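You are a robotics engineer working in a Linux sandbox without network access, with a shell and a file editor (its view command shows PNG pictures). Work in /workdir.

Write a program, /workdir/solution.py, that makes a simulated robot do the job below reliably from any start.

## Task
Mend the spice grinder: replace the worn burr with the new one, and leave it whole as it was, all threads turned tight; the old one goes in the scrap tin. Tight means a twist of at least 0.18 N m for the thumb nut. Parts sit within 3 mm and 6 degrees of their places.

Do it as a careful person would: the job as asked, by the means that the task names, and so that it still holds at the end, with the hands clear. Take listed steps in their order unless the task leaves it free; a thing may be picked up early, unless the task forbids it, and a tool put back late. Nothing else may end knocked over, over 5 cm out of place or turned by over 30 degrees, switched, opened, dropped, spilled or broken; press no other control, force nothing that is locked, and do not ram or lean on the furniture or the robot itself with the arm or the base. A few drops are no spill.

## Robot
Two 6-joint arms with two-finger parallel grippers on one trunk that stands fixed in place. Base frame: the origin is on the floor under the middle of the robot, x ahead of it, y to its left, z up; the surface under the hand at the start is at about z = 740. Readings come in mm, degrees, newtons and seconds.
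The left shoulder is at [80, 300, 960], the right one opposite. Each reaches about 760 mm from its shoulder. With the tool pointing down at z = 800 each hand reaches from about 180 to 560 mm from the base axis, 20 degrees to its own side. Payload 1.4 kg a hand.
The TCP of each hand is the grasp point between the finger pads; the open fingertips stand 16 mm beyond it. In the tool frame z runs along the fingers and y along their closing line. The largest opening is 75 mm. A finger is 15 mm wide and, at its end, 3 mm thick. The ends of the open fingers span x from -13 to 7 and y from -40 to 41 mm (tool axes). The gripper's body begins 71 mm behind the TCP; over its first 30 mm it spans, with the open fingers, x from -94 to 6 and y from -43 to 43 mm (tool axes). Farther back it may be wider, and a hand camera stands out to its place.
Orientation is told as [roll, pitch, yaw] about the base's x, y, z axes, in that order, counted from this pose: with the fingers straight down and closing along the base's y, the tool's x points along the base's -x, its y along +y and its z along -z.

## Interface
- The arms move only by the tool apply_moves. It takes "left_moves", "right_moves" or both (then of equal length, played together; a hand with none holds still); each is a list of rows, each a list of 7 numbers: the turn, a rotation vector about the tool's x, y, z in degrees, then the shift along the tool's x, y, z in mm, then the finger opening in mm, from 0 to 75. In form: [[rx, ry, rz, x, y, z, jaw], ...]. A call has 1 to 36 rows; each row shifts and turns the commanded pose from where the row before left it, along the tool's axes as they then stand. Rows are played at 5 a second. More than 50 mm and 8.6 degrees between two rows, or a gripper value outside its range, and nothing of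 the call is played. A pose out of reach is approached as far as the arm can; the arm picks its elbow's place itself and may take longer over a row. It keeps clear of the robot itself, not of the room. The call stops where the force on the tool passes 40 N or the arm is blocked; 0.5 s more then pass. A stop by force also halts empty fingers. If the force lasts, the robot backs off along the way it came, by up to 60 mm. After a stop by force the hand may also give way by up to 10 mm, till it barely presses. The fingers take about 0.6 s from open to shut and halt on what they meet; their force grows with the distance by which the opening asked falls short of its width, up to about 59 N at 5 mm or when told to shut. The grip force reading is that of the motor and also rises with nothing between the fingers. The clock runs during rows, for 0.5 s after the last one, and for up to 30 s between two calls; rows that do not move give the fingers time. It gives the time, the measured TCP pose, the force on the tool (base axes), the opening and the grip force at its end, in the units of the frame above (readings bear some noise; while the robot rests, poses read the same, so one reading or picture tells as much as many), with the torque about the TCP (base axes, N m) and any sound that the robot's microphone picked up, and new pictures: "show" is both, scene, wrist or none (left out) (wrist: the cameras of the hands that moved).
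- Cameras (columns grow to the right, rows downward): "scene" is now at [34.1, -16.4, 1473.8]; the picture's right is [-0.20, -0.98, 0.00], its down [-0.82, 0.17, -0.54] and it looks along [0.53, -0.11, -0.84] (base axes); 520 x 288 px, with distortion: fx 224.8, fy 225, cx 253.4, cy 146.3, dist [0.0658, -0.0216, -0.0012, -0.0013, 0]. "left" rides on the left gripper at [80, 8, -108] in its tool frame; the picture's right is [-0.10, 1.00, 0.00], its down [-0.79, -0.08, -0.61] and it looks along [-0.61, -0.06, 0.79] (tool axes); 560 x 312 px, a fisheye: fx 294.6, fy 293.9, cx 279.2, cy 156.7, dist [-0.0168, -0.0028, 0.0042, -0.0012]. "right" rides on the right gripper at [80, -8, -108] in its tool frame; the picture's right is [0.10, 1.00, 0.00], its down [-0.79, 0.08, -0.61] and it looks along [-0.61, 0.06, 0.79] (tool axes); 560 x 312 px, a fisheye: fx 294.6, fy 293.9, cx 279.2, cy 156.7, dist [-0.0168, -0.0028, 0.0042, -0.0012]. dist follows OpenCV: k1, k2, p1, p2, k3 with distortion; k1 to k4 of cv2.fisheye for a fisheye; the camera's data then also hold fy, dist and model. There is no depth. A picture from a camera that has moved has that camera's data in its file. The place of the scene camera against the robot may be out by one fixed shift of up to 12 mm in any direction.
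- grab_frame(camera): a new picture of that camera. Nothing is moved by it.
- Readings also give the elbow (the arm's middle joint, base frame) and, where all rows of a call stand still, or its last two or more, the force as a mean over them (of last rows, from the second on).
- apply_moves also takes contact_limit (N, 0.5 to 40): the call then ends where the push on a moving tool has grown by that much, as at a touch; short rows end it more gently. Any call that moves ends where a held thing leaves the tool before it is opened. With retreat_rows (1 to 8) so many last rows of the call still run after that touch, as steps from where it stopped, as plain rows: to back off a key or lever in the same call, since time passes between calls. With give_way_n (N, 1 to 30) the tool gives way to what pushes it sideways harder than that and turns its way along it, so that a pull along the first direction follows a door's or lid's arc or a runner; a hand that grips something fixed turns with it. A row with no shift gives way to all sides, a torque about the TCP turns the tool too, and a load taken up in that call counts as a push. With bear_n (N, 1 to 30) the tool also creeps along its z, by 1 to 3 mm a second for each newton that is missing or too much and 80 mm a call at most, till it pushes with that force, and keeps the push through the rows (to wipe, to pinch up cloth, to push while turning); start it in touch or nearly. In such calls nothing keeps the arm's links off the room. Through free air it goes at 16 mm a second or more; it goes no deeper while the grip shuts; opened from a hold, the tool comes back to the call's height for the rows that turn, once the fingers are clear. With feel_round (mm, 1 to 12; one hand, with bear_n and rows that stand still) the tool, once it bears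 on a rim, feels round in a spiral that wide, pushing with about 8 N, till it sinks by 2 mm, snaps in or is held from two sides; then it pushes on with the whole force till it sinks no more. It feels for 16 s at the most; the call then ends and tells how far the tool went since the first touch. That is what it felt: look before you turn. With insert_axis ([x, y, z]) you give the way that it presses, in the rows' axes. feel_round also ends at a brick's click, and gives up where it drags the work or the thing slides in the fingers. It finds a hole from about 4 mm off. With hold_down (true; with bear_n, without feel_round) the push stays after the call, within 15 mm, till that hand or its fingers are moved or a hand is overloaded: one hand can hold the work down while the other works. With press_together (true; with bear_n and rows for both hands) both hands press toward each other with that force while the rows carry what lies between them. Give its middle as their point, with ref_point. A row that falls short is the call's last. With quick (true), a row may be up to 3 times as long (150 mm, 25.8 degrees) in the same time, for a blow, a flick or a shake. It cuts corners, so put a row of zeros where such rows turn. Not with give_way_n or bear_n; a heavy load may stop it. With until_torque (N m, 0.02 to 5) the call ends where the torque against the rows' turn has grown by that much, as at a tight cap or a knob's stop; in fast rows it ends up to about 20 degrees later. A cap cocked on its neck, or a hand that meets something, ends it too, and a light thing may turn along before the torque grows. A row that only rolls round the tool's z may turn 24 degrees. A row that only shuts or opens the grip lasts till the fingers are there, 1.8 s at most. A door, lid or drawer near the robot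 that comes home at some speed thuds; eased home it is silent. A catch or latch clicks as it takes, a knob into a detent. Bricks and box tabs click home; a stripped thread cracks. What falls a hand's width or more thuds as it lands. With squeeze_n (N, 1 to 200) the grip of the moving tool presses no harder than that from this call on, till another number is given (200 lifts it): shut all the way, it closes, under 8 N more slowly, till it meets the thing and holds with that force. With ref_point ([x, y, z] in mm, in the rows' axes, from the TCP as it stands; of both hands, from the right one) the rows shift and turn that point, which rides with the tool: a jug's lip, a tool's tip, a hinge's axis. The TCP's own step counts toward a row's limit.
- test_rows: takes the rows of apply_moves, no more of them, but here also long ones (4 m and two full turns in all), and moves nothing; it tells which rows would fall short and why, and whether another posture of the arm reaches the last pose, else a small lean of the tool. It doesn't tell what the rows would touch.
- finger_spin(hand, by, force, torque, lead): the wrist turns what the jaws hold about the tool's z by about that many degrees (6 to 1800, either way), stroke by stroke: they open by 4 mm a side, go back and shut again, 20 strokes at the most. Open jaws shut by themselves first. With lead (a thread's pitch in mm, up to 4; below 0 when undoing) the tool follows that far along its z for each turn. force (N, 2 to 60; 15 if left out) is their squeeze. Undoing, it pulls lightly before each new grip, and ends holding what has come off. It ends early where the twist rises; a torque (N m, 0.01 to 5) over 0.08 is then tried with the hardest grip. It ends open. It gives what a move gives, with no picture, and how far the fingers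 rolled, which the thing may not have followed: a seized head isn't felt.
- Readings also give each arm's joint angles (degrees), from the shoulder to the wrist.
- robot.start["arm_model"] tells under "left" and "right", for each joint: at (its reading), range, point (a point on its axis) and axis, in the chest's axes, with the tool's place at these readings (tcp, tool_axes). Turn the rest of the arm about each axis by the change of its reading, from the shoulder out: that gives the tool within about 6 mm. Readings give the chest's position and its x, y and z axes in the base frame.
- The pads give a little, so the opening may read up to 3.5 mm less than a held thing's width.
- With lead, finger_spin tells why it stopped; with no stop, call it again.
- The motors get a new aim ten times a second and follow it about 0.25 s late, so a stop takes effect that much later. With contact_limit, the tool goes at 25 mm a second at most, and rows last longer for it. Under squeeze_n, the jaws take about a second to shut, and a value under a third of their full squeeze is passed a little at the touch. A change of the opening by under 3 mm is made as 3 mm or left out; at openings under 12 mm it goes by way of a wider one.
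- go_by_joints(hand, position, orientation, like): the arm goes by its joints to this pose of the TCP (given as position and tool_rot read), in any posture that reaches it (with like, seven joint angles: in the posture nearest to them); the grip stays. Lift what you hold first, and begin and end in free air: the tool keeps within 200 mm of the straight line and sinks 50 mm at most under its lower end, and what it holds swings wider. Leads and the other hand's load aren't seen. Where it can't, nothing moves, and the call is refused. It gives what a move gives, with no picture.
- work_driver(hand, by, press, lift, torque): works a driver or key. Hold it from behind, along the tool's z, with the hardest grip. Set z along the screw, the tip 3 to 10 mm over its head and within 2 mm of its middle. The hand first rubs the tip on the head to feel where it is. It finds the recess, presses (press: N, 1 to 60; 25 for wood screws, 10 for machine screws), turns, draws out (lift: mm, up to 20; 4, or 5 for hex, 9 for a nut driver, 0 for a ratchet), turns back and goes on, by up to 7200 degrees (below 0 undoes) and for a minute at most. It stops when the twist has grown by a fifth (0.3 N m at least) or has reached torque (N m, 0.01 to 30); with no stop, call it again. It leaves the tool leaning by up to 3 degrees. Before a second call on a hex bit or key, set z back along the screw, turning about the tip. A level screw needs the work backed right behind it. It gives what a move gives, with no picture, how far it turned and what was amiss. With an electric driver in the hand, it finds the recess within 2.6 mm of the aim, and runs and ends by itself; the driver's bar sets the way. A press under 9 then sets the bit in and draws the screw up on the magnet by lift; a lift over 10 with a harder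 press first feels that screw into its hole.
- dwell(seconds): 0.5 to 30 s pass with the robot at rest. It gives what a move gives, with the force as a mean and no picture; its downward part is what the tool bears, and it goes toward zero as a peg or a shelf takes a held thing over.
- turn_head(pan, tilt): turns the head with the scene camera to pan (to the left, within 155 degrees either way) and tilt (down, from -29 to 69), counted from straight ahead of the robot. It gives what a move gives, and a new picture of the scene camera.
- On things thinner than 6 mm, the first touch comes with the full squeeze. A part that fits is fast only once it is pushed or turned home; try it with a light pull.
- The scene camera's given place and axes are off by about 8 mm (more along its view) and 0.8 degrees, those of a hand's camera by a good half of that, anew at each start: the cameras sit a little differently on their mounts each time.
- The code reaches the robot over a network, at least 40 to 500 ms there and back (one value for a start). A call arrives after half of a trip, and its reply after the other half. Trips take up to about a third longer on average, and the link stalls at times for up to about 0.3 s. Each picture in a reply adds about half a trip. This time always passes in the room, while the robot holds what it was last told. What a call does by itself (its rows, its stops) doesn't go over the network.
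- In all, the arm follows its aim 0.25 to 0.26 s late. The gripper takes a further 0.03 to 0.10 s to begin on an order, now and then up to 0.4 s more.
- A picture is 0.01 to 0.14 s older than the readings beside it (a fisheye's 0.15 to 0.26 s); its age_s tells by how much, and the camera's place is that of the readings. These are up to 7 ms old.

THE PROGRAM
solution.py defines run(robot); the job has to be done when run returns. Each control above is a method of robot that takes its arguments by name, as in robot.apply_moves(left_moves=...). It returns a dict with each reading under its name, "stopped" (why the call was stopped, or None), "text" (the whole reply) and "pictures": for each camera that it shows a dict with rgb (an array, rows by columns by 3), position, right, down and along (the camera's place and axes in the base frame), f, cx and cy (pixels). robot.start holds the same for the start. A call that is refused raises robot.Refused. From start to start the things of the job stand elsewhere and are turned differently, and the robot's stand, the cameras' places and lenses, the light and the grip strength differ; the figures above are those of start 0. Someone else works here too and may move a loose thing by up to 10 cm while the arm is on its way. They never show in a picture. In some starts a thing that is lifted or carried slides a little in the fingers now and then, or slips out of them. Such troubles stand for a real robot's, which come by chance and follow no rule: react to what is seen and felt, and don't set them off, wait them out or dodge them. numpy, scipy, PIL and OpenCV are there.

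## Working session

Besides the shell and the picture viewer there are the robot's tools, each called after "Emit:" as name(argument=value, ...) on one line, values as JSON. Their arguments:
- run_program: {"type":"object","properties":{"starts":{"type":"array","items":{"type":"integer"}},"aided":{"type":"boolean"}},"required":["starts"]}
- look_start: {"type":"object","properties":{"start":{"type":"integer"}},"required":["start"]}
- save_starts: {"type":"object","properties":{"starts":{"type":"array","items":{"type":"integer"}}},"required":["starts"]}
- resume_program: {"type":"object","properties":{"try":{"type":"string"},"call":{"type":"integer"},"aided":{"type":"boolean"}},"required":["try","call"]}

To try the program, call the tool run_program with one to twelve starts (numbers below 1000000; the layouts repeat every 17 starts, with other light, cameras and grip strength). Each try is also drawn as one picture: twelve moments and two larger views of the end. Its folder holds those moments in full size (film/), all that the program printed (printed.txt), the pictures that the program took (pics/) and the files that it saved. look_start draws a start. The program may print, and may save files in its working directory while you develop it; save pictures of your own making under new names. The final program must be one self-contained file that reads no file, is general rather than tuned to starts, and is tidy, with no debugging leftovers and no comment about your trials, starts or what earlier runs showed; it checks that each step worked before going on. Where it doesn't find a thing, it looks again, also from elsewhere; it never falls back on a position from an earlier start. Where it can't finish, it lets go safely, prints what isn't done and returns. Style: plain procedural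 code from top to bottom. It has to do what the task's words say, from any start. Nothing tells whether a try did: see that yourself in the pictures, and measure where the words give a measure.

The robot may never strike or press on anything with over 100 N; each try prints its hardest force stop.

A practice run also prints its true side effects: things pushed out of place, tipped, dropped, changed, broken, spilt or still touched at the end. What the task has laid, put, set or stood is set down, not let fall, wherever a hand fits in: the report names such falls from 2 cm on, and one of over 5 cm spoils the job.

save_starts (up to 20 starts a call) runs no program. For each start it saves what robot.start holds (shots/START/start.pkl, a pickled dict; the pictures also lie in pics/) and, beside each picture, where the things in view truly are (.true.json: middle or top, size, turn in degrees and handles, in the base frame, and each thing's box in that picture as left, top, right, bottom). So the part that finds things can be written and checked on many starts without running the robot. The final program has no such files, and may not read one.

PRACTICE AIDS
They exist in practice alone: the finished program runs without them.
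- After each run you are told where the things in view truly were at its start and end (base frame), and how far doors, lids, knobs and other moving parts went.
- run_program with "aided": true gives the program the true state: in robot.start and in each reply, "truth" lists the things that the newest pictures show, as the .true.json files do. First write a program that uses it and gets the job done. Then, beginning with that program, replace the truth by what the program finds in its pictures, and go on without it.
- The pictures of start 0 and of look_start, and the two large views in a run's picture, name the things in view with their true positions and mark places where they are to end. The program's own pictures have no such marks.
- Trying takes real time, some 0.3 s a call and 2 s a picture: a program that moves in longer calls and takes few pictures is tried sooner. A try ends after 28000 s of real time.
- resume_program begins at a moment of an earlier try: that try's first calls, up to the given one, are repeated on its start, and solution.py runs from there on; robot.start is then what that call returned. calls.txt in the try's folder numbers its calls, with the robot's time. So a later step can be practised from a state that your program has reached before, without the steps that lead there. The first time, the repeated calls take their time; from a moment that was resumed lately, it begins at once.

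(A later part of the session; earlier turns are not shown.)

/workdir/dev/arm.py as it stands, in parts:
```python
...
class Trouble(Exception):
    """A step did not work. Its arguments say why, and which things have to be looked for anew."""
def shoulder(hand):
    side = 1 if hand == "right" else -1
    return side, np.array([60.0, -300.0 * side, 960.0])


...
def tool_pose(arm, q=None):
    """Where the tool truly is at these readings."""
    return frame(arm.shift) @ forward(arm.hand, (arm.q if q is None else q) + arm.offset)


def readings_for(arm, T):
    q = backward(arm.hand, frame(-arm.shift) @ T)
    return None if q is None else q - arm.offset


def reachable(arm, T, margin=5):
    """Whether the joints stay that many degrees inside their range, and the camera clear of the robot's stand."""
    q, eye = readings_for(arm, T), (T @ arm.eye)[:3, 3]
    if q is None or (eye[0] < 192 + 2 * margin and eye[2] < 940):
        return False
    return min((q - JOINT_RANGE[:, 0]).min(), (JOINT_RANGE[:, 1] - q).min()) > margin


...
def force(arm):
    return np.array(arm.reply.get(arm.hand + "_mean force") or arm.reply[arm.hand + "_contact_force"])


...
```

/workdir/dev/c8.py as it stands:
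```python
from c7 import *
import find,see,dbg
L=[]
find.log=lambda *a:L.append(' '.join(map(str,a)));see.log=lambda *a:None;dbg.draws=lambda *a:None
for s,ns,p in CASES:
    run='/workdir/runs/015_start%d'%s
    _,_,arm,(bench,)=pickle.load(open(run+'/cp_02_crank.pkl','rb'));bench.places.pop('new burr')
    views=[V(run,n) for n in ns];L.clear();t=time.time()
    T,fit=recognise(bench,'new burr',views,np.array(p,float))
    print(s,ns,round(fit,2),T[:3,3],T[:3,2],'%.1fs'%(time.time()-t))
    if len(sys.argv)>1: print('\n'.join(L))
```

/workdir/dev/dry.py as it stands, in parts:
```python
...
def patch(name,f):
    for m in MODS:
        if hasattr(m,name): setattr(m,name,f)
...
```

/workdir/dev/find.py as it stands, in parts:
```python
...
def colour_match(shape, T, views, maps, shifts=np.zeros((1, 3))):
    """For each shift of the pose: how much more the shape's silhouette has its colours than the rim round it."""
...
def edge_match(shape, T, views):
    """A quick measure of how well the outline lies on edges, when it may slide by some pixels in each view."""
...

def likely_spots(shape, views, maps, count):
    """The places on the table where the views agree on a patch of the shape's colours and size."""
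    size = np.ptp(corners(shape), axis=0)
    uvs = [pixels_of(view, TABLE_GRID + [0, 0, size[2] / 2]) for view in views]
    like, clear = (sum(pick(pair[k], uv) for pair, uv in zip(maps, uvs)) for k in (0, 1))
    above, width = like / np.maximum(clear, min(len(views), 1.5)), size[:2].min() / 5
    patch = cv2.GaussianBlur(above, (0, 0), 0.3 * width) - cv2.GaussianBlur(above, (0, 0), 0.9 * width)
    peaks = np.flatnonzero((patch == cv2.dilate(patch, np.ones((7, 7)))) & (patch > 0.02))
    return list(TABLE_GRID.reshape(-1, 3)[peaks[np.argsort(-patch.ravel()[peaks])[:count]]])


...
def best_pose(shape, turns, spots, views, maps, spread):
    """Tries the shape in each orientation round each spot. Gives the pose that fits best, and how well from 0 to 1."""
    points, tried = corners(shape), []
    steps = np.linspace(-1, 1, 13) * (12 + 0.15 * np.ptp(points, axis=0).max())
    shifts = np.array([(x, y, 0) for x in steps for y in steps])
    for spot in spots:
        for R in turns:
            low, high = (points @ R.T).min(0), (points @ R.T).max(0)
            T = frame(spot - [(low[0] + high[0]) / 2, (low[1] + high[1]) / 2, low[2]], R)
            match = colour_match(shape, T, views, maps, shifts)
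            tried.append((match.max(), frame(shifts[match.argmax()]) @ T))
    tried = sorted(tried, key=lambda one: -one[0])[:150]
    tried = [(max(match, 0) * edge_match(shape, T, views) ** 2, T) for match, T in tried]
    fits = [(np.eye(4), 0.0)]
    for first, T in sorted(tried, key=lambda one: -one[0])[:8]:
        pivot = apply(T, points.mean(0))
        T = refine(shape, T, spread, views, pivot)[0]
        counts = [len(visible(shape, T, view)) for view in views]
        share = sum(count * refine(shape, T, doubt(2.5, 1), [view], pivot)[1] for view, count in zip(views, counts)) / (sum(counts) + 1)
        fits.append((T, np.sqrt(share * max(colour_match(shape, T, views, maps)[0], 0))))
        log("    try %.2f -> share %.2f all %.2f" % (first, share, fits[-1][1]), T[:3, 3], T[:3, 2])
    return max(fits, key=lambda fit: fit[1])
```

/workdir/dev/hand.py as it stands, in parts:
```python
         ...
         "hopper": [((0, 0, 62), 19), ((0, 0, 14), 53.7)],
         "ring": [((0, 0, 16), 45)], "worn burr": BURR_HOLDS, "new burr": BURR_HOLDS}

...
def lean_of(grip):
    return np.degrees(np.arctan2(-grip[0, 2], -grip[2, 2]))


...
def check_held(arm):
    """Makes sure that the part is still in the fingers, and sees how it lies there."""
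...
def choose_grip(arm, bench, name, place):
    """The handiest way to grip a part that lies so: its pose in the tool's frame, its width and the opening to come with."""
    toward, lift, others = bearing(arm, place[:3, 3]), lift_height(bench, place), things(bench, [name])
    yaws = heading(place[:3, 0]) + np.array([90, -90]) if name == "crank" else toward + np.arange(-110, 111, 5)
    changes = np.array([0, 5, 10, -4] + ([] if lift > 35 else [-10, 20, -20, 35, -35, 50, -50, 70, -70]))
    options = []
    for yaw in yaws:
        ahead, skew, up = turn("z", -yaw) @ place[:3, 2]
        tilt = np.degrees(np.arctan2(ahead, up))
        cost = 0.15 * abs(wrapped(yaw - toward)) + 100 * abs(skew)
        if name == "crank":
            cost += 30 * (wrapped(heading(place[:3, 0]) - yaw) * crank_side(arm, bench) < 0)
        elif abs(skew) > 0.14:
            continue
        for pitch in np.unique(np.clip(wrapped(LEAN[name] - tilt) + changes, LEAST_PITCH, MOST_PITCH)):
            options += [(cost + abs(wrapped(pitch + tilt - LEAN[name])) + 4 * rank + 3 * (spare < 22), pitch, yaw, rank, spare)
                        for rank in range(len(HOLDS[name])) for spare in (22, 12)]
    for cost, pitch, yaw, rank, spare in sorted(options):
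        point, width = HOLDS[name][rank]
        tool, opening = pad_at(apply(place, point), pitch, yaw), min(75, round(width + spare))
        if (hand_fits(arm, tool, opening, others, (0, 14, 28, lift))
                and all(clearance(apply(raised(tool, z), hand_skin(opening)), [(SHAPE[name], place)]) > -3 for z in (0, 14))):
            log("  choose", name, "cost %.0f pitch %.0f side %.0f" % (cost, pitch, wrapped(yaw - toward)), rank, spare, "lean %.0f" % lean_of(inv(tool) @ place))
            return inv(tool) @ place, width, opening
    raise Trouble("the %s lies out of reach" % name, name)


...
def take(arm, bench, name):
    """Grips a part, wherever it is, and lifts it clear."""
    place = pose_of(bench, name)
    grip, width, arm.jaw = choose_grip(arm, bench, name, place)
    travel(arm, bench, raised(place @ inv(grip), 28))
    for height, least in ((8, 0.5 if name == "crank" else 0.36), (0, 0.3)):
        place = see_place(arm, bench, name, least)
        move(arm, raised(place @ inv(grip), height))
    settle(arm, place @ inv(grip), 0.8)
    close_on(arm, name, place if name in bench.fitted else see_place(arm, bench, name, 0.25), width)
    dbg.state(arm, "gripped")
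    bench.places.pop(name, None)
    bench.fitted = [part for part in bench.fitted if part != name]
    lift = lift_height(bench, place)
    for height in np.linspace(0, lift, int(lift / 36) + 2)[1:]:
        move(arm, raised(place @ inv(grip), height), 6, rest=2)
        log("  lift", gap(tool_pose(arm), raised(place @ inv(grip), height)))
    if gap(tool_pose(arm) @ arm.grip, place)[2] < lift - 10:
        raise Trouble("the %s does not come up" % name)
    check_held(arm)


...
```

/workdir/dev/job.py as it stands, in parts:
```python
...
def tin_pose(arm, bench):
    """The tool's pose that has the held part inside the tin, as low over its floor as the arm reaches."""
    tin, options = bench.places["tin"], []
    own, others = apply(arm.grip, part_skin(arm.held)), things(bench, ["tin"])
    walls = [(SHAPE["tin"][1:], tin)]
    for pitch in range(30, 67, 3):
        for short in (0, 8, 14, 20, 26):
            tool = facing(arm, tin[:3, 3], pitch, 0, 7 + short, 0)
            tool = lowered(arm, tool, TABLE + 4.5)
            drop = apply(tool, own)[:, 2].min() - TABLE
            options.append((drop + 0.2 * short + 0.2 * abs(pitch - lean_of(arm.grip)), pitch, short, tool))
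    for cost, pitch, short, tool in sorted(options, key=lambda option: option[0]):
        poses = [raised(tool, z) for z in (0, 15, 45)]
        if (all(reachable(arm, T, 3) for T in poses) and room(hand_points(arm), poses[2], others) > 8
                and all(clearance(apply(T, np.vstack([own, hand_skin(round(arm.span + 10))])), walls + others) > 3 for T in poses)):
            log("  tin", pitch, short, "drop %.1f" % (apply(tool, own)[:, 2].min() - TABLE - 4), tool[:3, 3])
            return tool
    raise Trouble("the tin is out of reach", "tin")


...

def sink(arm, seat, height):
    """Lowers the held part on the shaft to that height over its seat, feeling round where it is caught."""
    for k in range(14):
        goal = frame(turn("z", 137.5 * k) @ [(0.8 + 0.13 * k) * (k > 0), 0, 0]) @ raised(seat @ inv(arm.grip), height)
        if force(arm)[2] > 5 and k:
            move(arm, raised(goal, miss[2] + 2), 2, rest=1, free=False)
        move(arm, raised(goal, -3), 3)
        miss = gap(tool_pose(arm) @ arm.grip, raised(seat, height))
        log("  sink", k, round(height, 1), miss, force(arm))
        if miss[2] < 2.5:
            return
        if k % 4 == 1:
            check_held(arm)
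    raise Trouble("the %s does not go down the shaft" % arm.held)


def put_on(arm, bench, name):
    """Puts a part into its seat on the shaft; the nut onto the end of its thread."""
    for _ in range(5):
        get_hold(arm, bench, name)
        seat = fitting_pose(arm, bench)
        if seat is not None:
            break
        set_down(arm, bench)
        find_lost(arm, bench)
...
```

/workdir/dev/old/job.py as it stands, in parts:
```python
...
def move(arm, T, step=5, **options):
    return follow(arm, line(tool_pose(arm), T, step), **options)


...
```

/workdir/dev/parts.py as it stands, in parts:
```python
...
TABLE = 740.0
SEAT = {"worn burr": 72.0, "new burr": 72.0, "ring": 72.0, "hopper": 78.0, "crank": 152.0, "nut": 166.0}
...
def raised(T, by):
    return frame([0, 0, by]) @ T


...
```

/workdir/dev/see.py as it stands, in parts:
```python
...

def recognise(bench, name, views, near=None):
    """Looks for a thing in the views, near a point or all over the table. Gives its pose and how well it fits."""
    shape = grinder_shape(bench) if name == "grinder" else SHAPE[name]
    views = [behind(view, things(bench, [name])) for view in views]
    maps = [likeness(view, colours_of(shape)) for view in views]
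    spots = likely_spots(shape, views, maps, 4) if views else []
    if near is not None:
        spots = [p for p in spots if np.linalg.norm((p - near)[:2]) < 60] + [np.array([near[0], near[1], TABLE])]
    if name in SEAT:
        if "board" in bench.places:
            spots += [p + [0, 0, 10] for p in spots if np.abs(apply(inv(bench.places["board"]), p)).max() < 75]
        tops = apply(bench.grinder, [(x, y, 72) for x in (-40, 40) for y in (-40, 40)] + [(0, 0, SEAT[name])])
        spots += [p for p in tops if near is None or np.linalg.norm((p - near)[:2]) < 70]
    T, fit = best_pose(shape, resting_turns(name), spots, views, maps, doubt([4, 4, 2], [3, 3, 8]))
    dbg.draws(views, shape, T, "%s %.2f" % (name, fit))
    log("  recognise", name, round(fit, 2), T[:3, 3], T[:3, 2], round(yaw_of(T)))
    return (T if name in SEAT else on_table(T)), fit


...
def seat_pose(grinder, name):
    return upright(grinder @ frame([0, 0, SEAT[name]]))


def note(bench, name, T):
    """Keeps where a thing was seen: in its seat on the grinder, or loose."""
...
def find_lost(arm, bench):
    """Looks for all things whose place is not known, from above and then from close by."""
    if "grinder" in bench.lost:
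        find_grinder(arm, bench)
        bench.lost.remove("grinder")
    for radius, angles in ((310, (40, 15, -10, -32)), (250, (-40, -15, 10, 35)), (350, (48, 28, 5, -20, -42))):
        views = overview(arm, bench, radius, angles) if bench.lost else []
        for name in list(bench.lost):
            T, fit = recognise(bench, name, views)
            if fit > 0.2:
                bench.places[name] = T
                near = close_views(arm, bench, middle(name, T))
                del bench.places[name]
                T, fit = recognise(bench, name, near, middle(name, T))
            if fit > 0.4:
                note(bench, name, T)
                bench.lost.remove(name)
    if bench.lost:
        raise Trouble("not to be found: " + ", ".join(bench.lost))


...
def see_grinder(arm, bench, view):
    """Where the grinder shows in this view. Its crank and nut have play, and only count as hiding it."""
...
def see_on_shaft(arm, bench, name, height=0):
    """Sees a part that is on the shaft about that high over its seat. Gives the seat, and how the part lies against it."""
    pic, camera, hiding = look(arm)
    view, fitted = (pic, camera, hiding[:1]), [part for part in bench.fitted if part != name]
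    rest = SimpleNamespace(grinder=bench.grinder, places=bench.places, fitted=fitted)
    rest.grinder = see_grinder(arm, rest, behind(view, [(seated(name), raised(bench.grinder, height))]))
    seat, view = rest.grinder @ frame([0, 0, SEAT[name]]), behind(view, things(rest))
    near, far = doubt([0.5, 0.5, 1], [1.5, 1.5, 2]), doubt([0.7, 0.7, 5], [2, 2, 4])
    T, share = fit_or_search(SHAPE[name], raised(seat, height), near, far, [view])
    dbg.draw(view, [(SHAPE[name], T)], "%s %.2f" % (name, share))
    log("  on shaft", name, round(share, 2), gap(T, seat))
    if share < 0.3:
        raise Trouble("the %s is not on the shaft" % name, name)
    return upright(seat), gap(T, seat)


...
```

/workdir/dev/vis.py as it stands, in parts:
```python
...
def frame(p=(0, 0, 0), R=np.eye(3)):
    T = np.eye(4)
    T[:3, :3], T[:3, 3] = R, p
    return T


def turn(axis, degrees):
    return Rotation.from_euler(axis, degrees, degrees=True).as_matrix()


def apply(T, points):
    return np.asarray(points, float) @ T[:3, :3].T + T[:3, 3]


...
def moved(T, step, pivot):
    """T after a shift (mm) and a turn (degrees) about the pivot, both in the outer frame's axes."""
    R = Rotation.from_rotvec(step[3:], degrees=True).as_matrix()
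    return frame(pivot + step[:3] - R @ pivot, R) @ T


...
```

View /workdir/runs/015_start4/film.png

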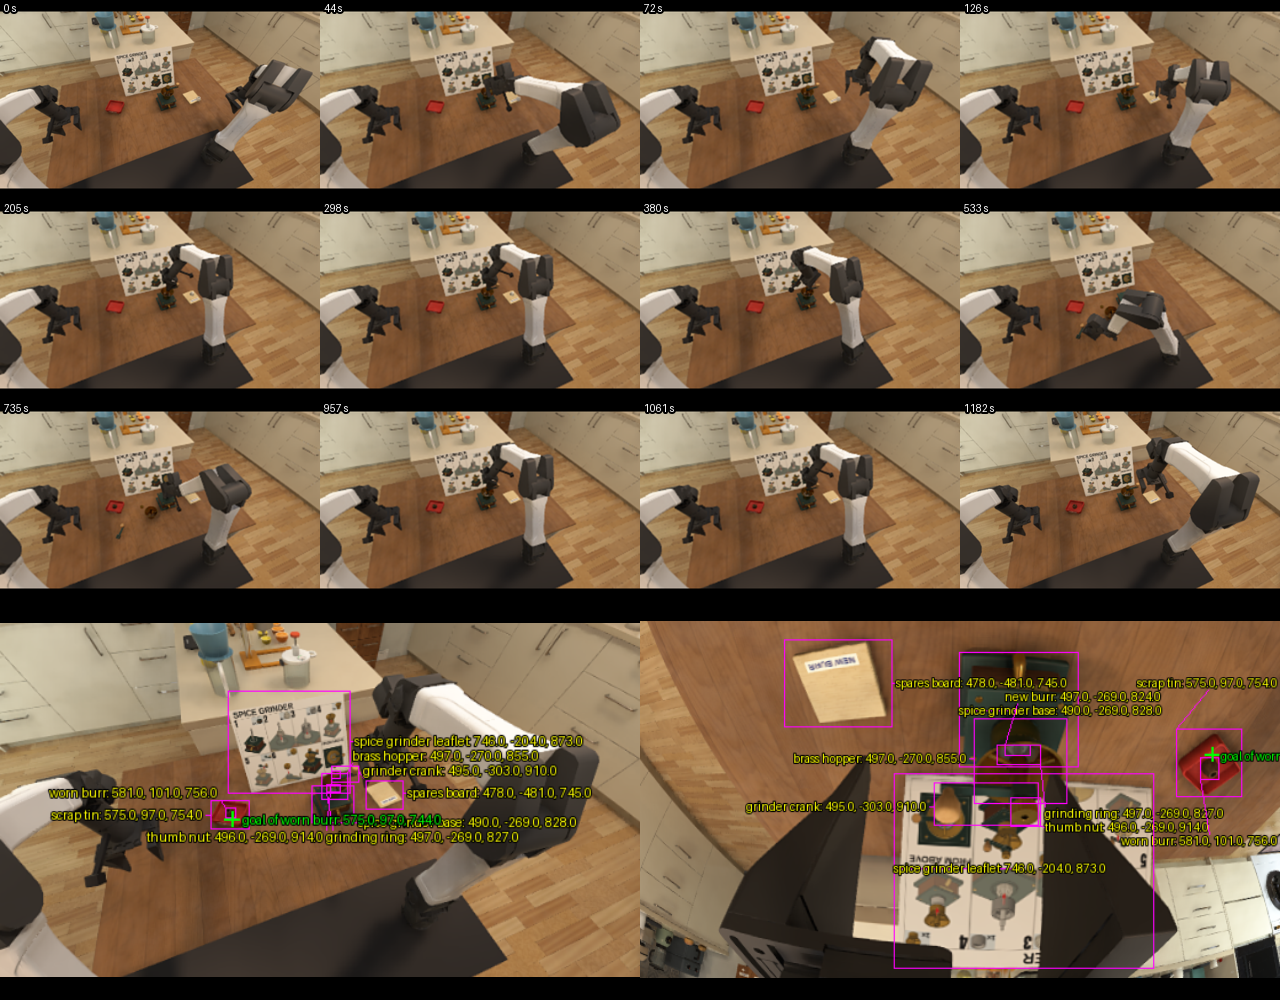

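```bash
cd /workdir/runs && for s in 4 6 8 12; do echo == $s; awk '/===== 10/,0' 015_start$s/log.txt | grep "screw\|on shaft" | tail -n 22 | sed 's/base \[.*hopper[^|]*|//; s/\[.stops so far[^]]*\]//' | cut -c1-190; done
```

```text
== 4
1123.2 screw 13 left 0 net -0.03 w 24.6 25.6 F [-5.98, -2.2, 0.11] T [0.03, 0.32, 0.04]  base [490, -269, 828] y-91 t0 | nut [496, -269, 915] y65 t0
  on shaft nut 0.55 [-0.47 -0.09  0.45 -0.42 -0.6  -0.07]
1134.1 screw 14 left 130 net -0.03 w 24.6 25.2 F [5.28, -0.88, 1.27] T [-0.09, -0.28, 0.07]  base [490, -269, 828] y-91 t0 | nut [496, -269, 915] y46 t0
1135.9 screw 14 left 110 net -0.05 w 24.6 25.7 F [5.32, -0.88, 1.37] T [-0.1, 0.02, 0.06]  base [490, -269, 828] y-91 t0 | nut [496, -269, 915] y25 t0
1137.7 screw 14 left 90 net -0.03 w 24.6 25.4 F [4.88, -0.23, 1.68] T [-0.08, -0.09, 0.09]  base [490, -269, 828] y-91 t0 | nut [496, -269, 915] y6 t0
1139.5 screw 14 left 70 net -0.02 w 24.6 25.9 F [-1.18, -0.53, -1.2] T [-0.1, -0.11, 0.09]  base [490, -269, 828] y-91 t0 | nut [496, -269, 915] y-15 t0
1141.3 screw 14 left 50 net 0.00 w 24.6 25.8 F [-5.8, -1.14, -0.33] T [-0.15, 0.11, 0.09]  base [490, -269, 828] y-91 t0 | nut [496, -269, 915] y-34 t0
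1143.1 screw 14 left 30 net -0.02 w 24.6 25.7 F [-5.55, -1.46, 0.28] T [-0.06, 0.24, 0.06]  base [490, -269, 828] y-91 t0 | nut [496, -269, 915] y-55 t0
1144.9 screw 14 left 10 net 0.17 w 24.6 25.2 F [-6.18, -2.06, -0.18] T [0.01, 0.25, 0.24]  base [490, -269, 828] y-91 t0 | nut [496, -269, 914] y-74 t0
1146.4 screw 14 left 3 net 0.15 w 24.6 26.3 F [-6.64, -2.61, -0.21] T [0.01, 0.26, 0.22]  base [490, -269, 828] y-91 t0 | nut [496, -269, 914] y-80 t0
  on shaft nut 0.6 [-0.45  0.03  0.16 -0.03 -0.37  0.06]
1158.5 screw 15 left 130 net 0.27 w 25.0 24.7 F [5.75, -2.2, 1.61] T [-0.02, -0.14, 0.37]  base [490, -269, 828] y-91 t0 | nut [496, -269, 914] y-100 t0
1160.0 screw 15 left 123 net 0.21 w 25.0 25.3 F [5.89, -1.2, 1.87] T [-0.01, -0.02, 0.32]  base [490, -269, 828] y-91 t0 | nut [496, -269, 914] y-102 t0
1161.4 screw 15 left 116 net 0.14 w 25.0 25.8 F [5.11, -1.14, 1.31] T [0.02, -0.05, 0.25]  base [490, -269, 828] y-91 t0 | nut [496, -269, 914] y-102 t0
1162.8 screw 15 left 109 net 0.07 w 25.0 24.3 F [5.61, -0.52, 1.61] T [-0.04, -0.05, 0.18]  base [490, -269, 828] y-91 t0 | nut [496, -269, 914] y-102 t0
1164.6 screw 15 left 89 net 0.27 w 24.6 24.3 F [5.81, -1.08, 1.86] T [-0.12, 0.03, 0.39]  base [490, -269, 828] y-91 t0 | nut [496, -269, 914] y-111 t0
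1166.0 screw 15 left 82 net 0.19 w 25.0 25.9 F [3.75, -0.32, -0.03] T [-0.07, -0.04, 0.31]  base [490, -269, 828] y-91 t0 | nut [496, -269, 914] y-111 t0
1167.4 screw 15 left 75 net 0.10 w 25.0 25.5 F [4.83, -0.18, 0.21] T [-0.12, -0.04, 0.22]  base [490, -269, 828] y-91 t0 | nut [496, -269, 914] y-112 t0
1168.8 screw 15 left 68 net 0.08 w 24.6 24.1 F [4.55, -0.26, -0.29] T [-0.12, 0.06, 0.2]  base [490, -269, 828] y-91 t0 | nut [496, -269, 914] y-112 t0
1170.8 screw 15 left 61 net 0.19 w 24.6 25.6 F [-2.65, -1.28, 0.04] T [-0.07, 0.07, 0.29]  base [490, -269, 828] y-91 t0 | nut [496, -269, 914] y-112 t0
1172.2 screw 15 left 54 net 0.36 w 24.6 26.7 F [-5.86, -2.09, -0.04] T [-0.08, -0.02, 0.45]  base [490, -269, 828] y-91 t0 | nut [496, -269, 914] y-116 t0
  on shaft crank 0.91 [-0.21  0.62 -0.14  0.    0.23 -1.38]
== 6
1166.7 screw 11 left 30 net 0.02 w 25.1 24.8 F [-5.21, -2.88, -1.52] T [-0.04, 0.14, 0.09]  base [453, -232, 828] y-95 t0 | nut [460, -233, 915] y102 t0
1168.5 screw 11 left 10 net 0.01 w 25.1 25.4 F [-4.79, -3.29, -1.56] T [0.07, 0.19, 0.08]  base [453, -232, 828] y-95 t0 | nut [460, -233, 915] y82 t0
1170.0 screw 11 left 0 net -0.03 w 25.1 25.4 F [-5.33, -2.4, 0.25] T [-0.07, 0.19, 0.04]  base [453, -232, 828] y-95 t0 | nut [460, -233, 915] y72 t0
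  on shaft nut 0.53 [-0.63 -0.31  0.54  0.33 -0.71 -0.11]
1181.4 screw 12 left 150 net -0.01 w 24.8 25.2 F [4.6, -0.82, 2.19] T [-0.02, -0.07, 0.07]  base [453, -232, 828] y-95 t0 | nut [460, -233, 915] y53 t0
1183.2 screw 12 left 130 net -0.03 w 24.8 24.6 F [3.85, -1.35, 2.25] T [-0.05, -0.16, 0.05]  base [453, -232, 828] y-95 t0 | nut [460, -233, 915] y34 t0
1184.9 screw 12 left 110 net -0.01 w 24.8 24.5 F [4.02, -0.91, 2.31] T [-0.06, 0.1, 0.07]  base [453, -232, 828] y-95 t0 | nut [460, -233, 915] y13 t0
1186.7 screw 12 left 90 net 0.01 w 24.8 24.9 F [4.02, -0.22, 2.48] T [-0.06, 0.0, 0.1]  base [453, -232, 828] y-95 t0 | nut [460, -233, 915] y-7 t0
1188.5 screw 12 left 70 net 0.02 w 24.8 24.4 F [-4.55, -2.49, -0.59] T [0.07, 0.04, 0.1]  base [453, -232, 828] y-95 t0 | nut [460, -233, 915] y-27 t0
1190.3 screw 12 left 50 net 0.03 w 24.8 24.6 F [-5.17, -2.94, -1.02] T [0.07, 0.01, 0.1]  base [453, -232, 828] y-95 t0 | nut [460, -233, 915] y-46 t0
1192.0 screw 12 left 30 net 0.01 w 24.8 24.5 F [-5.29, -2.95, -0.67] T [-0.08, 0.11, 0.08]  base [453, -232, 828] y-95 t0 | nut [460, -233, 915] y-65 t0
1193.8 screw 12 left 10 net 0.02 w 24.8 24.6 F [-5.49, -4.08, -1.32] T [0.08, 0.15, 0.08]  base [453, -232, 828] y-95 t0 | nut [460, -233, 915] y-84 t0
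1195.4 screw 12 left 0 net 0.00 w 24.8 24.4 F [-5.25, -3.59, -0.38] T [-0.03, 0.14, 0.07]  base [453, -232, 828] y-95 t0 | nut [460, -233, 915] y-94 t0
  on shaft nut 0.51 [-0.64 -0.28 -0.07  0.18 -0.69  0.04]
1207.8 screw 13 left 150 net 0.03 w 24.8 24.9 F [4.9, -0.28, 1.66] T [-0.13, -0.16, 0.11]  base [453, -232, 828] y-95 t0 | nut [460, -233, 915] y-116 t0
1209.6 screw 13 left 130 net -0.03 w 24.6 25.3 F [4.53, -0.54, 1.78] T [-0.1, -0.16, 0.06]  base [453, -232, 828] y-95 t0 | nut [460, -233, 915] y-136 t0
1211.4 screw 13 left 110 net 0.13 w 24.6 24.4 F [4.79, -0.71, 1.93] T [0.03, -0.06, 0.22]  base [453, -232, 828] y-95 t0 | nut [460, -233, 914] y-156 t0
1212.8 screw 13 left 103 net 0.16 w 24.6 24.5 F [4.1, -0.72, 2.24] T [0.01, -0.09, 0.25]  base [453, -232, 828] y-95 t0 | nut [460, -233, 914] y-163 t0
1214.1 screw 13 left 96 net 0.23 w 24.6 24.8 F [4.11, -1.26, 2.11] T [0.06, -0.03, 0.32]  base [453, -232, 828] y-95 t0 | nut [460, -233, 914] y-170 t0
1215.5 screw 13 left 89 net 0.25 w 24.6 24.5 F [4.73, -0.78, 1.97] T [-0.03, 0.14, 0.34]  base [453, -232, 828] y-95 t0 | nut [460, -233, 914] y-176 t0
1216.9 screw 13 left 82 net 0.30 w 24.6 24.8 F [4.25, -1.1, 0.58] T [0.07, 0.01, 0.39]  base [453, -232, 828] y-95 t0 | nut [460, -233, 914] y177 t0
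  on shaft crank 0.92 [ 0.03 -0.12 -0.26  0.53  0.54 -0.46]
== 8
1127.0 screw 14 left 0 net -0.00 w 24.6 25.3 F [-6.5, -3.85, 0.11] T [0.04, -0.08, 0.06]  base [477, -206, 828] y-125 t0 | nut [483, -210, 915] y-134 t0
  on shaft nut 0.7 [-0.33 -0.2  -0.18 -0.01 -0.44 -0.05]
1138.4 screw 15 left 125 net -0.04 w 24.9 25.8 F [6.31, -0.41, 1.45] T [-0.04, -0.16, 0.05]  base [477, -206, 828] y-125 t0 | nut [483, -210, 915] y-155 t0
1140.5 screw 15 left 105 net 0.02 w 24.8 25.8 F [5.97, -0.35, 1.46] T [-0.01, -0.08, 0.11]  base [477, -206, 828] y-125 t0 | nut [483, -210, 915] y-175 t0
1142.6 screw 15 left 85 net 0.02 w 24.8 25.8 F [6.08, 0.31, 1.14] T [0.01, 0.0, 0.12]  base [477, -206, 828] y-125 t0 | nut [483, -210, 915] y165 t0
1144.7 screw 15 left 65 net 0.15 w 24.8 25.2 F [-3.62, -1.93, 0.13] T [0.04, 0.03, 0.24]  base [477, -206, 828] y-125 t0 | nut [483, -210, 914] y145 t0
1146.4 screw 15 left 58 net 0.17 w 24.8 25.8 F [-5.63, -2.7, 0.13] T [0.02, 0.01, 0.25]  base [477, -206, 828] y-125 t0 | nut [483, -210, 914] y139 t0
1148.1 screw 15 left 51 net 0.25 w 24.8 25.7 F [-5.61, -3.32, -0.01] T [0.06, 0.01, 0.33]  base [477, -206, 828] y-125 t0 | nut [483, -210, 914] y132 t0
1149.8 screw 15 left 44 net 0.20 w 25.1 27.1 F [-5.85, -3.21, -0.27] T [0.05, -0.01, 0.27]  base [477, -206, 828] y-125 t0 | nut [483, -210, 914] y130 t0
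1151.5 screw 15 left 37 net 0.14 w 24.9 25.7 F [-6.13, -3.78, 0.1] T [0.0, -0.02, 0.21]  base [477, -206, 828] y-125 t0 | nut [483, -210, 914] y130 t0
1153.2 screw 15 left 30 net 0.13 w 24.6 24.0 F [-5.81, -3.59, -0.23] T [0.06, -0.01, 0.21]  base [477, -206, 828] y-125 t0 | nut [483, -210, 914] y130 t0
1154.9 screw 15 left 23 net 0.23 w 24.6 24.1 F [-5.8, -3.92, -0.22] T [0.05, 0.06, 0.31]  base [477, -206, 828] y-125 t0 | nut [483, -210, 914] y127 t0
1156.6 screw 15 left 16 net 0.28 w 24.6 23.8 F [-6.16, -4.59, 0.18] T [0.11, 0.03, 0.35]  base [477, -206, 828] y-125 t0 | nut [483, -210, 914] y121 t0
1158.3 screw 15 left 9 net 0.31 w 24.8 24.5 F [-5.38, -4.41, -0.17] T [0.05, 0.13, 0.38]  base [477, -206, 828] y-125 t0 | nut [483, -210, 914] y117 t0
  on shaft crank 0.81 [ 0.2  -0.26 -0.27  0.48  0.4  -3.3 ]
  on shaft crank 0.87 [ 0.14 -0.2  -0.13  0.52  0.44 -3.1 ]
  on shaft crank 0.85 [ 0.15 -0.18 -0.24  0.45  0.28 -2.65]
  on shaft crank 0.86 [ 0.15 -0.16 -0.03  0.48  0.1  -2.36]
  on shaft crank 0.81 [ 0.11 -0.14 -0.13  0.35  0.1  -2.  ]
  on shaft crank 0.88 [ 0.13 -0.15 -0.03  0.42  0.11 -1.77]
  on shaft crank 0.83 [ 0.17 -0.2   0.04  0.46  0.06 -1.48]
  on shaft crank 0.81 [ 0.1  -0.14  0.02  0.36 -0.11 -1.48]
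== 12
1197.8 screw 11 left 30 net 0.01 w 24.8 24.0 F [-3.29, -2.79, -0.23] T [-0.01, 0.08, 0.09]  base [381, -228, 828] y-86 t0 | nut [387, -228, 915] y121 t0
1199.7 screw 11 left 10 net -0.02 w 24.8 24.7 F [-3.95, -2.88, 0.05] T [0.07, 0.02, 0.06]  base [381, -228, 828] y-86 t0 | nut [387, -228, 915] y101 t0
1201.3 screw 11 left 0 net -0.02 w 24.8 24.3 F [-4.59, -1.57, -0.27] T [-0.09, 0.14, 0.07]  base [381, -228, 828] y-86 t0 | nut [387, -228, 915] y91 t0
  on shaft nut 0.53 [-0.25  0.03  0.61 -0.19 -0.53 -0.04]
1213.7 screw 12 left 150 net -0.03 w 25.2 25.3 F [3.58, -0.97, 1.64] T [-0.02, -0.21, 0.07]  base [381, -228, 828] y-86 t0 | nut [387, -228, 915] y71 t0
1215.7 screw 12 left 130 net 0.02 w 25.2 25.2 F [3.14, -0.85, 1.9] T [-0.14, -0.17, 0.12]  base [381, -228, 828] y-86 t0 | nut [387, -228, 915] y51 t0
1217.6 screw 12 left 110 net -0.02 w 25.2 25.6 F [3.7, -0.9, 2.03] T [-0.09, -0.07, 0.08]  base [381, -228, 828] y-86 t0 | nut [387, -228, 915] y30 t0
1219.4 screw 12 left 90 net -0.03 w 25.2 25.7 F [3.59, -0.04, 2.76] T [-0.23, 0.01, 0.08]  base [381, -228, 828] y-86 t0 | nut [387, -228, 915] y10 t0
1221.3 screw 12 left 70 net -0.00 w 25.2 25.0 F [-4.31, -2.39, -1.52] T [-0.03, -0.09, 0.09]  base [381, -228, 828] y-86 t0 | nut [387, -228, 915] y-10 t0
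1223.2 screw 12 left 50 net 0.00 w 24.8 24.9 F [-3.54, -2.07, -2.2] T [-0.08, 0.09, 0.09]  base [381, -228, 828] y-86 t0 | nut [387, -228, 915] y-30 t0
1225.1 screw 12 left 30 net 0.02 w 24.8 24.9 F [-4.22, -2.87, 0.32] T [-0.03, 0.14, 0.09]  base [381, -228, 828] y-86 t0 | nut [387, -228, 915] y-51 t0
1227.0 screw 12 left 10 net -0.01 w 24.8 25.1 F [-4.0, -2.49, 0.02] T [0.04, 0.18, 0.07]  base [381, -228, 828] y-86 t0 | nut [387, -228, 915] y-71 t0
1228.6 screw 12 left 0 net -0.00 w 24.8 25.1 F [-5.09, -1.54, -0.41] T [-0.05, 0.13, 0.08]  base [381, -228, 828] y-86 t0 | nut [387, -228, 915] y-81 t0
  on shaft nut 0.49 [-0.22  0.05  0.27  0.12 -0.71  0.02]
1240.8 screw 13 left 150 net 0.04 w 25.2 25.2 F [3.86, -0.82, 1.26] T [0.05, -0.16, 0.14]  base [381, -228, 828] y-86 t0 | nut [387, -228, 915] y-101 t0
1242.7 screw 13 left 130 net 0.03 w 25.2 24.2 F [3.97, -0.82, 1.45] T [-0.06, -0.12, 0.13]  base [381, -228, 828] y-86 t0 | nut [387, -228, 914] y-120 t0
1245.0 screw 13 left 110 net 0.03 w 24.8 24.9 F [4.01, -0.28, 1.44] T [0.03, -0.01, 0.14]  base [381, -228, 828] y-86 t0 | nut [387, -228, 914] y-133 t0
1247.5 screw 13 left 90 net 0.19 w 24.4 25.4 F [4.52, -0.2, 1.99] T [-0.05, 0.1, 0.3]  base [381, -228, 828] y-86 t0 | nut [387, -228, 914] y-147 t0
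1249.0 screw 13 left 83 net 0.23 w 24.4 25.0 F [4.88, -0.66, -0.05] T [-0.01, 0.14, 0.35]  base [381, -228, 828] y-86 t0 | nut [387, -228, 914] y-152 t0
1250.5 screw 13 left 76 net 0.31 w 24.4 25.5 F [-2.23, -2.2, -2.75] T [0.06, -0.01, 0.41]  base [381, -228, 828] y-86 t0 | nut [387, -228, 914] y-157 t0
1252.0 screw 13 left 69 net 0.32 w 24.8 25.5 F [-2.47, -3.25, -2.73] T [0.03, 0.06, 0.42]  base [381, -228, 828] y-86 t0 | nut [387, -228, 914] y-163 t0
  on shaft crank 0.81 [-0.26  0.62  0.1  -0.05  0.31 -0.36]
```

```bash
cd /workdir/dev && python3 - <<'E'
s=open('find.py').read()
old=s[s.index("    for spot in spots:\n        for R in turns:"):s.index("    fits = [(np.eye(4), 0.0)]")]
new='''    for R in turns:
        low, high, placed = (points @ R.T).min(0), (points @ R.T).max(0), []
        for spot in spots:
            T = frame(spot - [(low[0] + high[0]) / 2, (low[1] + high[1]) / 2, low[2]], R)
            match = colour_match(shape, T, views, maps, shifts)
            placed.append((max(match.max(), 0), frame(shifts[match.argmax()]) @ T))
        tried += [(match * edge_match(shape, T, views) ** 2, T) for match, T in sorted(placed, key=lambda one: -one[0])[:2]]
'''
s=s.replace(old,new)
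s=s.replace('''def likely_spots(shape, views, maps, count):
    """The places on the table where the views agree on a patch of the shape's colours and size."""''','''def likely_spots(shape, views, maps):
    """The places on the table where the views agree on a patch of the shape's colours and size, the best first."""''')
s=s.replace("peaks[np.argsort(-patch.ravel()[peaks])[:count]]","peaks[np.argsort(-patch.ravel()[peaks])]")
open('find.py','w').write(s)

s=open('see.py').read()
s=s.replace('''def recognise(bench, name, views, near=None):''','''def in_work_area(bench, p):
    """Whether a place is one where a part may lie within reach, and not at the leaflet with its pictures of the parts."""
    ahead, aside = (p - bench.grinder[:3, 3])[:2]
    return (ahead < 110 or abs(aside) > 250) and np.linalg.norm((p - shoulder("right")[1])[:2]) < 745


def recognise(bench, name, views, near=None):''')
s=s.replace('''    spots = likely_spots(shape, views, maps, 4) if views else []
''','''    spots = [p for p in likely_spots(shape, views, maps) if name not in SEAT or in_work_area(bench, p)][:4] if views else []
''')
s=s.replace('''    if share < 0.3:
        raise Trouble("the %s is not on the shaft" % name, name)''','''    if share < 0.33 or gap(T, seat)[2] < -3:
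        raise Trouble("the %s is not on the shaft" % name, name)''')
s=s.replace("            if fit > 0.4:\n                note(","            if fit > 0.47:\n                note(")
open('see.py','w').write(s)

s=open('hand.py').read()
s=s.replace('"ring": [((0, 0, 16), 45)]','"ring": [((0, 0, 18), 45)]')
s=s.replace('''    options = []
    for yaw in yaws:''','''    spares, options = (12,) if name in bench.fitted and "burr" in name else (22, 12), []
    for yaw in yaws:''')
s=s.replace("for spare in (22, 12)]","for spare in spares]")
s=s.replace("for height in np.linspace(0, lift, int(lift / 36) + 2)[1:]:","for height in [*np.linspace(0, lift, int(lift / 36) + 2)[1:], lift]:")
open('hand.py','w').write(s)

s=open('job.py').read()
old=s[s.index("def sink("):s.index("def put_on(")]
new='''def sink(arm, bench, seat, height):
    """Lowers the held part on the shaft to that height over its seat. Where it is caught, it is eased and tried a little aside.

    The arm bends at a light touch unseen by its readings, so the short ways of the crank and the nut are judged by sight."""
    name, straight, shown = arm.held, raised(seat @ inv(arm.grip), height), seat
    by_sight, playing = name in ("crank", "nut"), np.array([1, 1, 0, 0, 0, name == "crank"])
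    drift, aside = np.zeros(6), np.zeros(6)
    for k in range(1, 15):
        move(arm, raised(moved(straight, drift + aside, seat[:3, 3]), -3), 3, free=not by_sight)
        if by_sight:
            shown = seat_pose(see_grinder(arm, bench, check_held(arm)), name)
        miss = gap(tool_pose(arm) @ arm.grip, raised(shown, height))
        log("  sink", k, round(height, 1), miss, force(arm))
        if miss[2] < 2.3:
            return
        if by_sight:
            drift += 0.7 * playing * (aside - miss)
        elif k % 4 == 2:
            check_held(arm)
        aside = playing * [*(turn("z", 137.5 * k) @ [0.14 * k + 0.7 * (not by_sight), 0, 0]), 0, 0, 3 * (k % 3 - 1)]
        move(arm, raised(moved(straight, drift + aside, seat[:3, 3]), miss[2] + 2.5), 2, rest=1, free=False)
    raise Trouble("the %s does not go down the shaft" % name)


'''
s=s.replace(old,new)
s=s.replace("        sink(arm, seat, height)","        sink(arm, bench, seat, height)")
old=s[s.index("            drop = apply(tool, own)"):s.index("    for cost, pitch, short, tool in sorted")]
new='''            if reachable(arm, tool, 3):
                drop, stretch = apply(tool, own)[:, 2].min() - TABLE, max(38 - readings_for(arm, tool)[2], 0)
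                options.append((drop + 0.2 * short + 0.2 * abs(pitch - lean_of(arm.grip)) + 0.8 * stretch, pitch, short, tool))
'''
s=s.replace(old,new)
s=s.replace('''"drop %.1f" % (apply(tool, own)[:, 2].min() - TABLE - 4), tool[:3, 3])''','''"drop %.1f" % (apply(tool, own)[:, 2].min() - TABLE - 4), tool[:3, 3], "elbow", readings_for(arm, tool)[2])''')
open('job.py','w').write(s)
E
cat dry.py; python3 c8.py
```

```text
"""Geometric dry run of the planner on the saved layouts."""
import sys,os,json,glob,time,pickle
import job,hand,see,way,find,parts,arm as armm,vis,dbg
from job import *
MODS=[job,hand,see,way,find,parts,armm]
def patch(name,f):
    for m in MODS:
        if hasattr(m,name): setattr(m,name,f)
OUT=[];S=SimpleNamespace()
patch('log',lambda *a:OUT.append(' '.join(map(str,a))))
for n in('state','step','draw','draws','keep'): setattr(dbg,n,lambda *a,**k:None)
def follow_(arm,poses,rest=3,free=True):
    for T in poses:
        if not reachable(arm,T,-2): raise Trouble('unreachable %s'%T[:3,3].round())
    if poses: arm.q=readings_for(arm,poses[-1])
    S.rows+=len(poses)+rest+3
def play_(arm,aims,rest=0,**o):
    arm.width=arm.span if arm.jaw==0 else arm.jaw;S.rows+=rest+5
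patch('follow',follow_);patch('play',play_)
patch('settle',lambda arm,T,tol,point=None:follow_(arm,[T]))
patch('look',lambda arm:(None,None,[]));patch('see_grip',lambda *a:None);patch('find_camera_mount',lambda a:None)
patch('see_grinder',lambda arm,bench,view:bench.grinder)
patch('see_part',lambda bench,name,view,least:bench.places[name])
patch('force',lambda arm:np.zeros(3))
def on_shaft(arm,bench,name,height=0): return seat_pose(bench.grinder,name),np.array([0,0,height+(1 if arm.held=='nut' and S.undo else 0) if name=='nut' else 0,0,0,4*(S.k<2 and name=='crank' and 'nut' in bench.fitted)],float)
patch('see_on_shaft',on_shaft)
patch('recognise',lambda bench,name,views,near=None:(bench.places[name],1))
patch('screw_on',lambda arm,bench,name:(job.put_on(arm,bench,name),job.reach_nut(arm,bench,job.stroke_range(arm,bench)[1]),move(arm,raised(tool_pose(arm),35))))
def forget_(bench,name):
    T=bench.places.get(name)
    if T is not None: OUT.append('  FORGET %s tilt %.0f'%(name,tilt_of(T)));bench.places[name]=settle_part(name,T)
def settle_part(name,T):
    t=tilt_of(T);allow={'nut':18,'hopper':18,'crank':22,'ring':30}.get(name,36)
    R=upright(T)[:3,:3] if t<allow else None
    if R is None:
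        rest=min([r for r in RESTS[name] if r>40 and not('burr' in name and r==90)],key=lambda r:abs(r-t))
        R=Rotation.from_rotvec(unit(np.cross([0,0,1],T[:3,2]))*(rest-t),degrees=True).as_matrix()@T[:3,:3]
    if name=='crank' and t<allow: R=turn('z',heading(T[:3,0]))
    return rest_at(name,R,middle(name,T))
def rest_at(name,R,p):
    P=corners(SHAPE[name])@R.T;lo,hi=P.min(0),P.max(0)
    return frame([p[0]-(lo[0]+hi[0])/2,p[1]-(lo[1]+hi[1])/2,TABLE-lo[2]],R)
patch('forget',forget_)
def layout(s):
    th={}
    for f in glob.glob('/workdir/shots/%d/pics/*.true.json'%s):
        for x in json.load(open(f))['things']:
            if 'centre' in x: th.setdefault(x['name'],x)
    return th
def setup(s,seed=0):
    th=layout(s);start=pickle.load(open('/workdir/shots/%d/start.pkl'%s,'rb'))
    arm=new_arm(SimpleNamespace(start=start),'right');r=np.random.default_rng(seed+100*s)
    if seed:
        arm.offset=r.normal(size=6)*[.5,.8,.8,3.5,2.5,3.5];home=backward('right',tool_at(polar(arm,320,0,880),0,0))
        arm.shift=forward('right',home)[:3,3]-forward('right',home+arm.offset)[:3,3]
    P=lambda n,z:frame([*th[n]['centre'][:2],z],turn('z',th[n]['yaw']))
    bench=SimpleNamespace(grinder=P('thumb nut',740),fitted=["worn burr","ring","hopper","crank","nut"],places={'tin':P('scrap tin',740),'board':P('spares board',740),'new burr':P('new burr',750)},lost=[])
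    if th['new burr']['tilt']>5:
        c=np.array(th['new burr']['centre']);B=bench.places['board'];l=apply(inv(B),c)[:2]/[50,55];k=np.abs(l).argmax();out=B[:3,k]*np.sign(l[k])
        R=Rotation.from_rotvec(np.cross([0,0,1],out)*th['new burr']['tilt'],degrees=True).as_matrix()
        bench.places['new burr']=rest_at('new burr',R,c)
    S.rows=0;S.k=0;S.undo=True;OUT.clear()
    return arm,bench
def go(arm,bench,steps):
    for step,name,_ in steps:
        t=time.time()
        try:
            getattr(job,step.__name__)(arm,bench,name);bench.lost=[]
        except Trouble as e: OUT.append('  FAIL %s %s %s'%(step.__name__,name,e.args));return False
        if name=='nut': S.undo=False
        if time.time()-t>8: OUT.append('  SLOW %s %.0f'%(name,time.time()-t))
    return True
if __name__=='__main__':
    seed=int(sys.argv[1])
    for s in map(int,sys.argv[2:]) if sys.argv[2:] else range(17):
        arm,bench=setup(s,seed);ok=go(arm,bench,STEPS[:-1]+[(withdraw,'hand','')])
        print('==',s,ok,S.rows/5,stroke_range(arm,bench)-bearing(arm,bench.grinder[:3,3]))
        for l in OUT:
            if l.split()[0] in('parking','tin','FAIL','SLOW','FORGET') or (l.split()[0]=='choose' and ('burr' in l or int(l.split('cost ')[1].split()[0])>12)): print(l)
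1 (26, 27, 28) 0.78 [ 416.06 -468.42  748.03] [-0.04 -0.43  0.9 ] 6.1s
4 (33, 34, 35) 0.69 [ 498.8  -493.5   750.64] [-0.01 -0.02  1.  ] 6.1s
6 (26, 27, 28) 0.71 [ 495.74 -509.7   749.62] [-0.41 -0.28  0.87] 7.5s
6 (85, 86, 87) 0.71 [ 496.07 -509.57  749.62] [-0.42 -0.28  0.86] 7.8s
8 (24, 25, 26) 0.75 [ 607.26 -545.28  750.66] [-0.02  0.01  1.  ] 6.4s
12 (30, 31, 32) 0.78 [ 410.63 -568.37  742.88] [0.   0.03 1.  ] 5.3s
14 (24, 25, 26) 0.67 [ 561.47 -442.25  748.34] [-0.02 -0.02  1.  ] 8.2s
```

```bash
cd /workdir/dev && (timeout 550 python3 dry.py 1 0 1 2 3 4 5 6 7 8 > /tmp/d1.txt 2>&1 & timeout 550 python3 dry.py 1 9 10 11 12 13 14 15 16 > /tmp/d2.txt 2>&1; wait); cat /tmp/d1.txt /tmp/d2.txt | awk '/^==/{print; t=0} /tin /{if(t++==0)print} /FAIL|SLOW|FORGET|Error|choose worn/{print}' | cut -c1-130
```

```text
== 0 True 468.4 [-85.  80.]
  choose worn burr cost 7 pitch 45 side 0 1 12 lean 45
  tin 45 0 drop 0.5 [539.53  83.63 767.34] elbow 64.5470203331874
== 1 True 459.8 [-80.  80.]
  choose worn burr cost 7 pitch 45 side 0 1 12 lean 45
  tin 54 8 drop 0.5 [574.01 177.79 768.49] elbow 36.45321004652761
== 2 True 486.8 [-55.  55.]
  choose worn burr cost 7 pitch 45 side 0 1 12 lean 45
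  tin 45 0 drop 0.5 [563.44  85.74 767.34] elbow 52.354387915011905
== 3 True 477.0 [-55.  55.]
  choose worn burr cost 7 pitch 45 side 0 1 12 lean 45
  tin 54 0 drop 0.5 [566.71 138.42 768.49] elbow 44.90929082526553
== 4 True 469.4 [-75.  75.]
  choose worn burr cost 7 pitch 45 side 0 1 12 lean 45
  tin 45 0 drop 0.5 [569.46  92.73 767.34] elbow 49.19740975267162
== 5 True 455.6 [-75.  75.]
  choose worn burr cost 7 pitch 45 side 0 1 12 lean 45
  tin 54 0 drop 0.5 [559.96 182.14 768.5 ] elbow 37.67275338248702
== 6 True 464.2 [-85.  85.]
  choose worn burr cost 7 pitch 45 side 0 1 12 lean 45
  tin 48 0 drop 0.5 [559.81 152.3  767.75] elbow 44.12146546951321
== 7 True 471.8 [-60.  60.]
  choose worn burr cost 7 pitch 45 side 0 1 12 lean 45
  tin 45 0 drop 0.5 [506.61  69.54 767.34] elbow 78.21247184091315
== 8 True 466.8 [-85.  85.]
  choose worn burr cost 7 pitch 45 side 0 1 12 lean 45
  tin 45 0 drop 0.5 [630.07  57.28 767.34] elbow 43.282857471517815
== 9 True 468.2 [-85.  85.]
  choose worn burr cost 7 pitch 45 side 0 1 12 lean 45
  tin 48 0 drop 0.5 [526.22 198.89 767.75] elbow 45.115185131790696
== 10 True 471.2 [-85.  85.]
  choose worn burr cost 7 pitch 45 side 0 1 12 lean 45
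  tin 45 0 drop 0.5 [570.39  80.81 767.34] elbow 60.25802662450548
== 11 True 454.4 [-80.  75.]
  choose worn burr cost 7 pitch 45 side 0 1 12 lean 45
  tin 45 0 drop 0.5 [526.95 149.15 767.34] elbow 50.26671502026118
== 12 True 471.0 [-85.  85.]
  choose worn burr cost 7 pitch 45 side 0 1 12 lean 45
  tin 54 0 drop 0.5 [568.71 140.42 768.49] elbow 42.10427823027217
== 13 True 456.8 [-65.  65.]
  choose worn burr cost 7 pitch 45 side 0 1 12 lean 45
  tin 54 0 drop 0.5 [544.04 181.07 768.5 ] elbow 36.56508205095814
== 14 True 456.6 [-75.  75.]
  choose worn burr cost 7 pitch 45 side 0 1 12 lean 45
  tin 57 14 drop 5.8 [612.57 139.92 774.08] elbow 34.42652698608127
== 15 True 472.6 [-70.  75.]
  choose worn burr cost 7 pitch 45 side 0 1 12 lean 45
  tin 45 0 drop 0.5 [582.3   71.94 767.34] elbow 52.09513078550655
== 16 True 470.8 [-80.  80.]
  choose worn burr cost 7 pitch 45 side 0 1 12 lean 45
  tin 45 0 drop 0.5 [663.77   8.81 767.34] elbow 38.468099147957304
```

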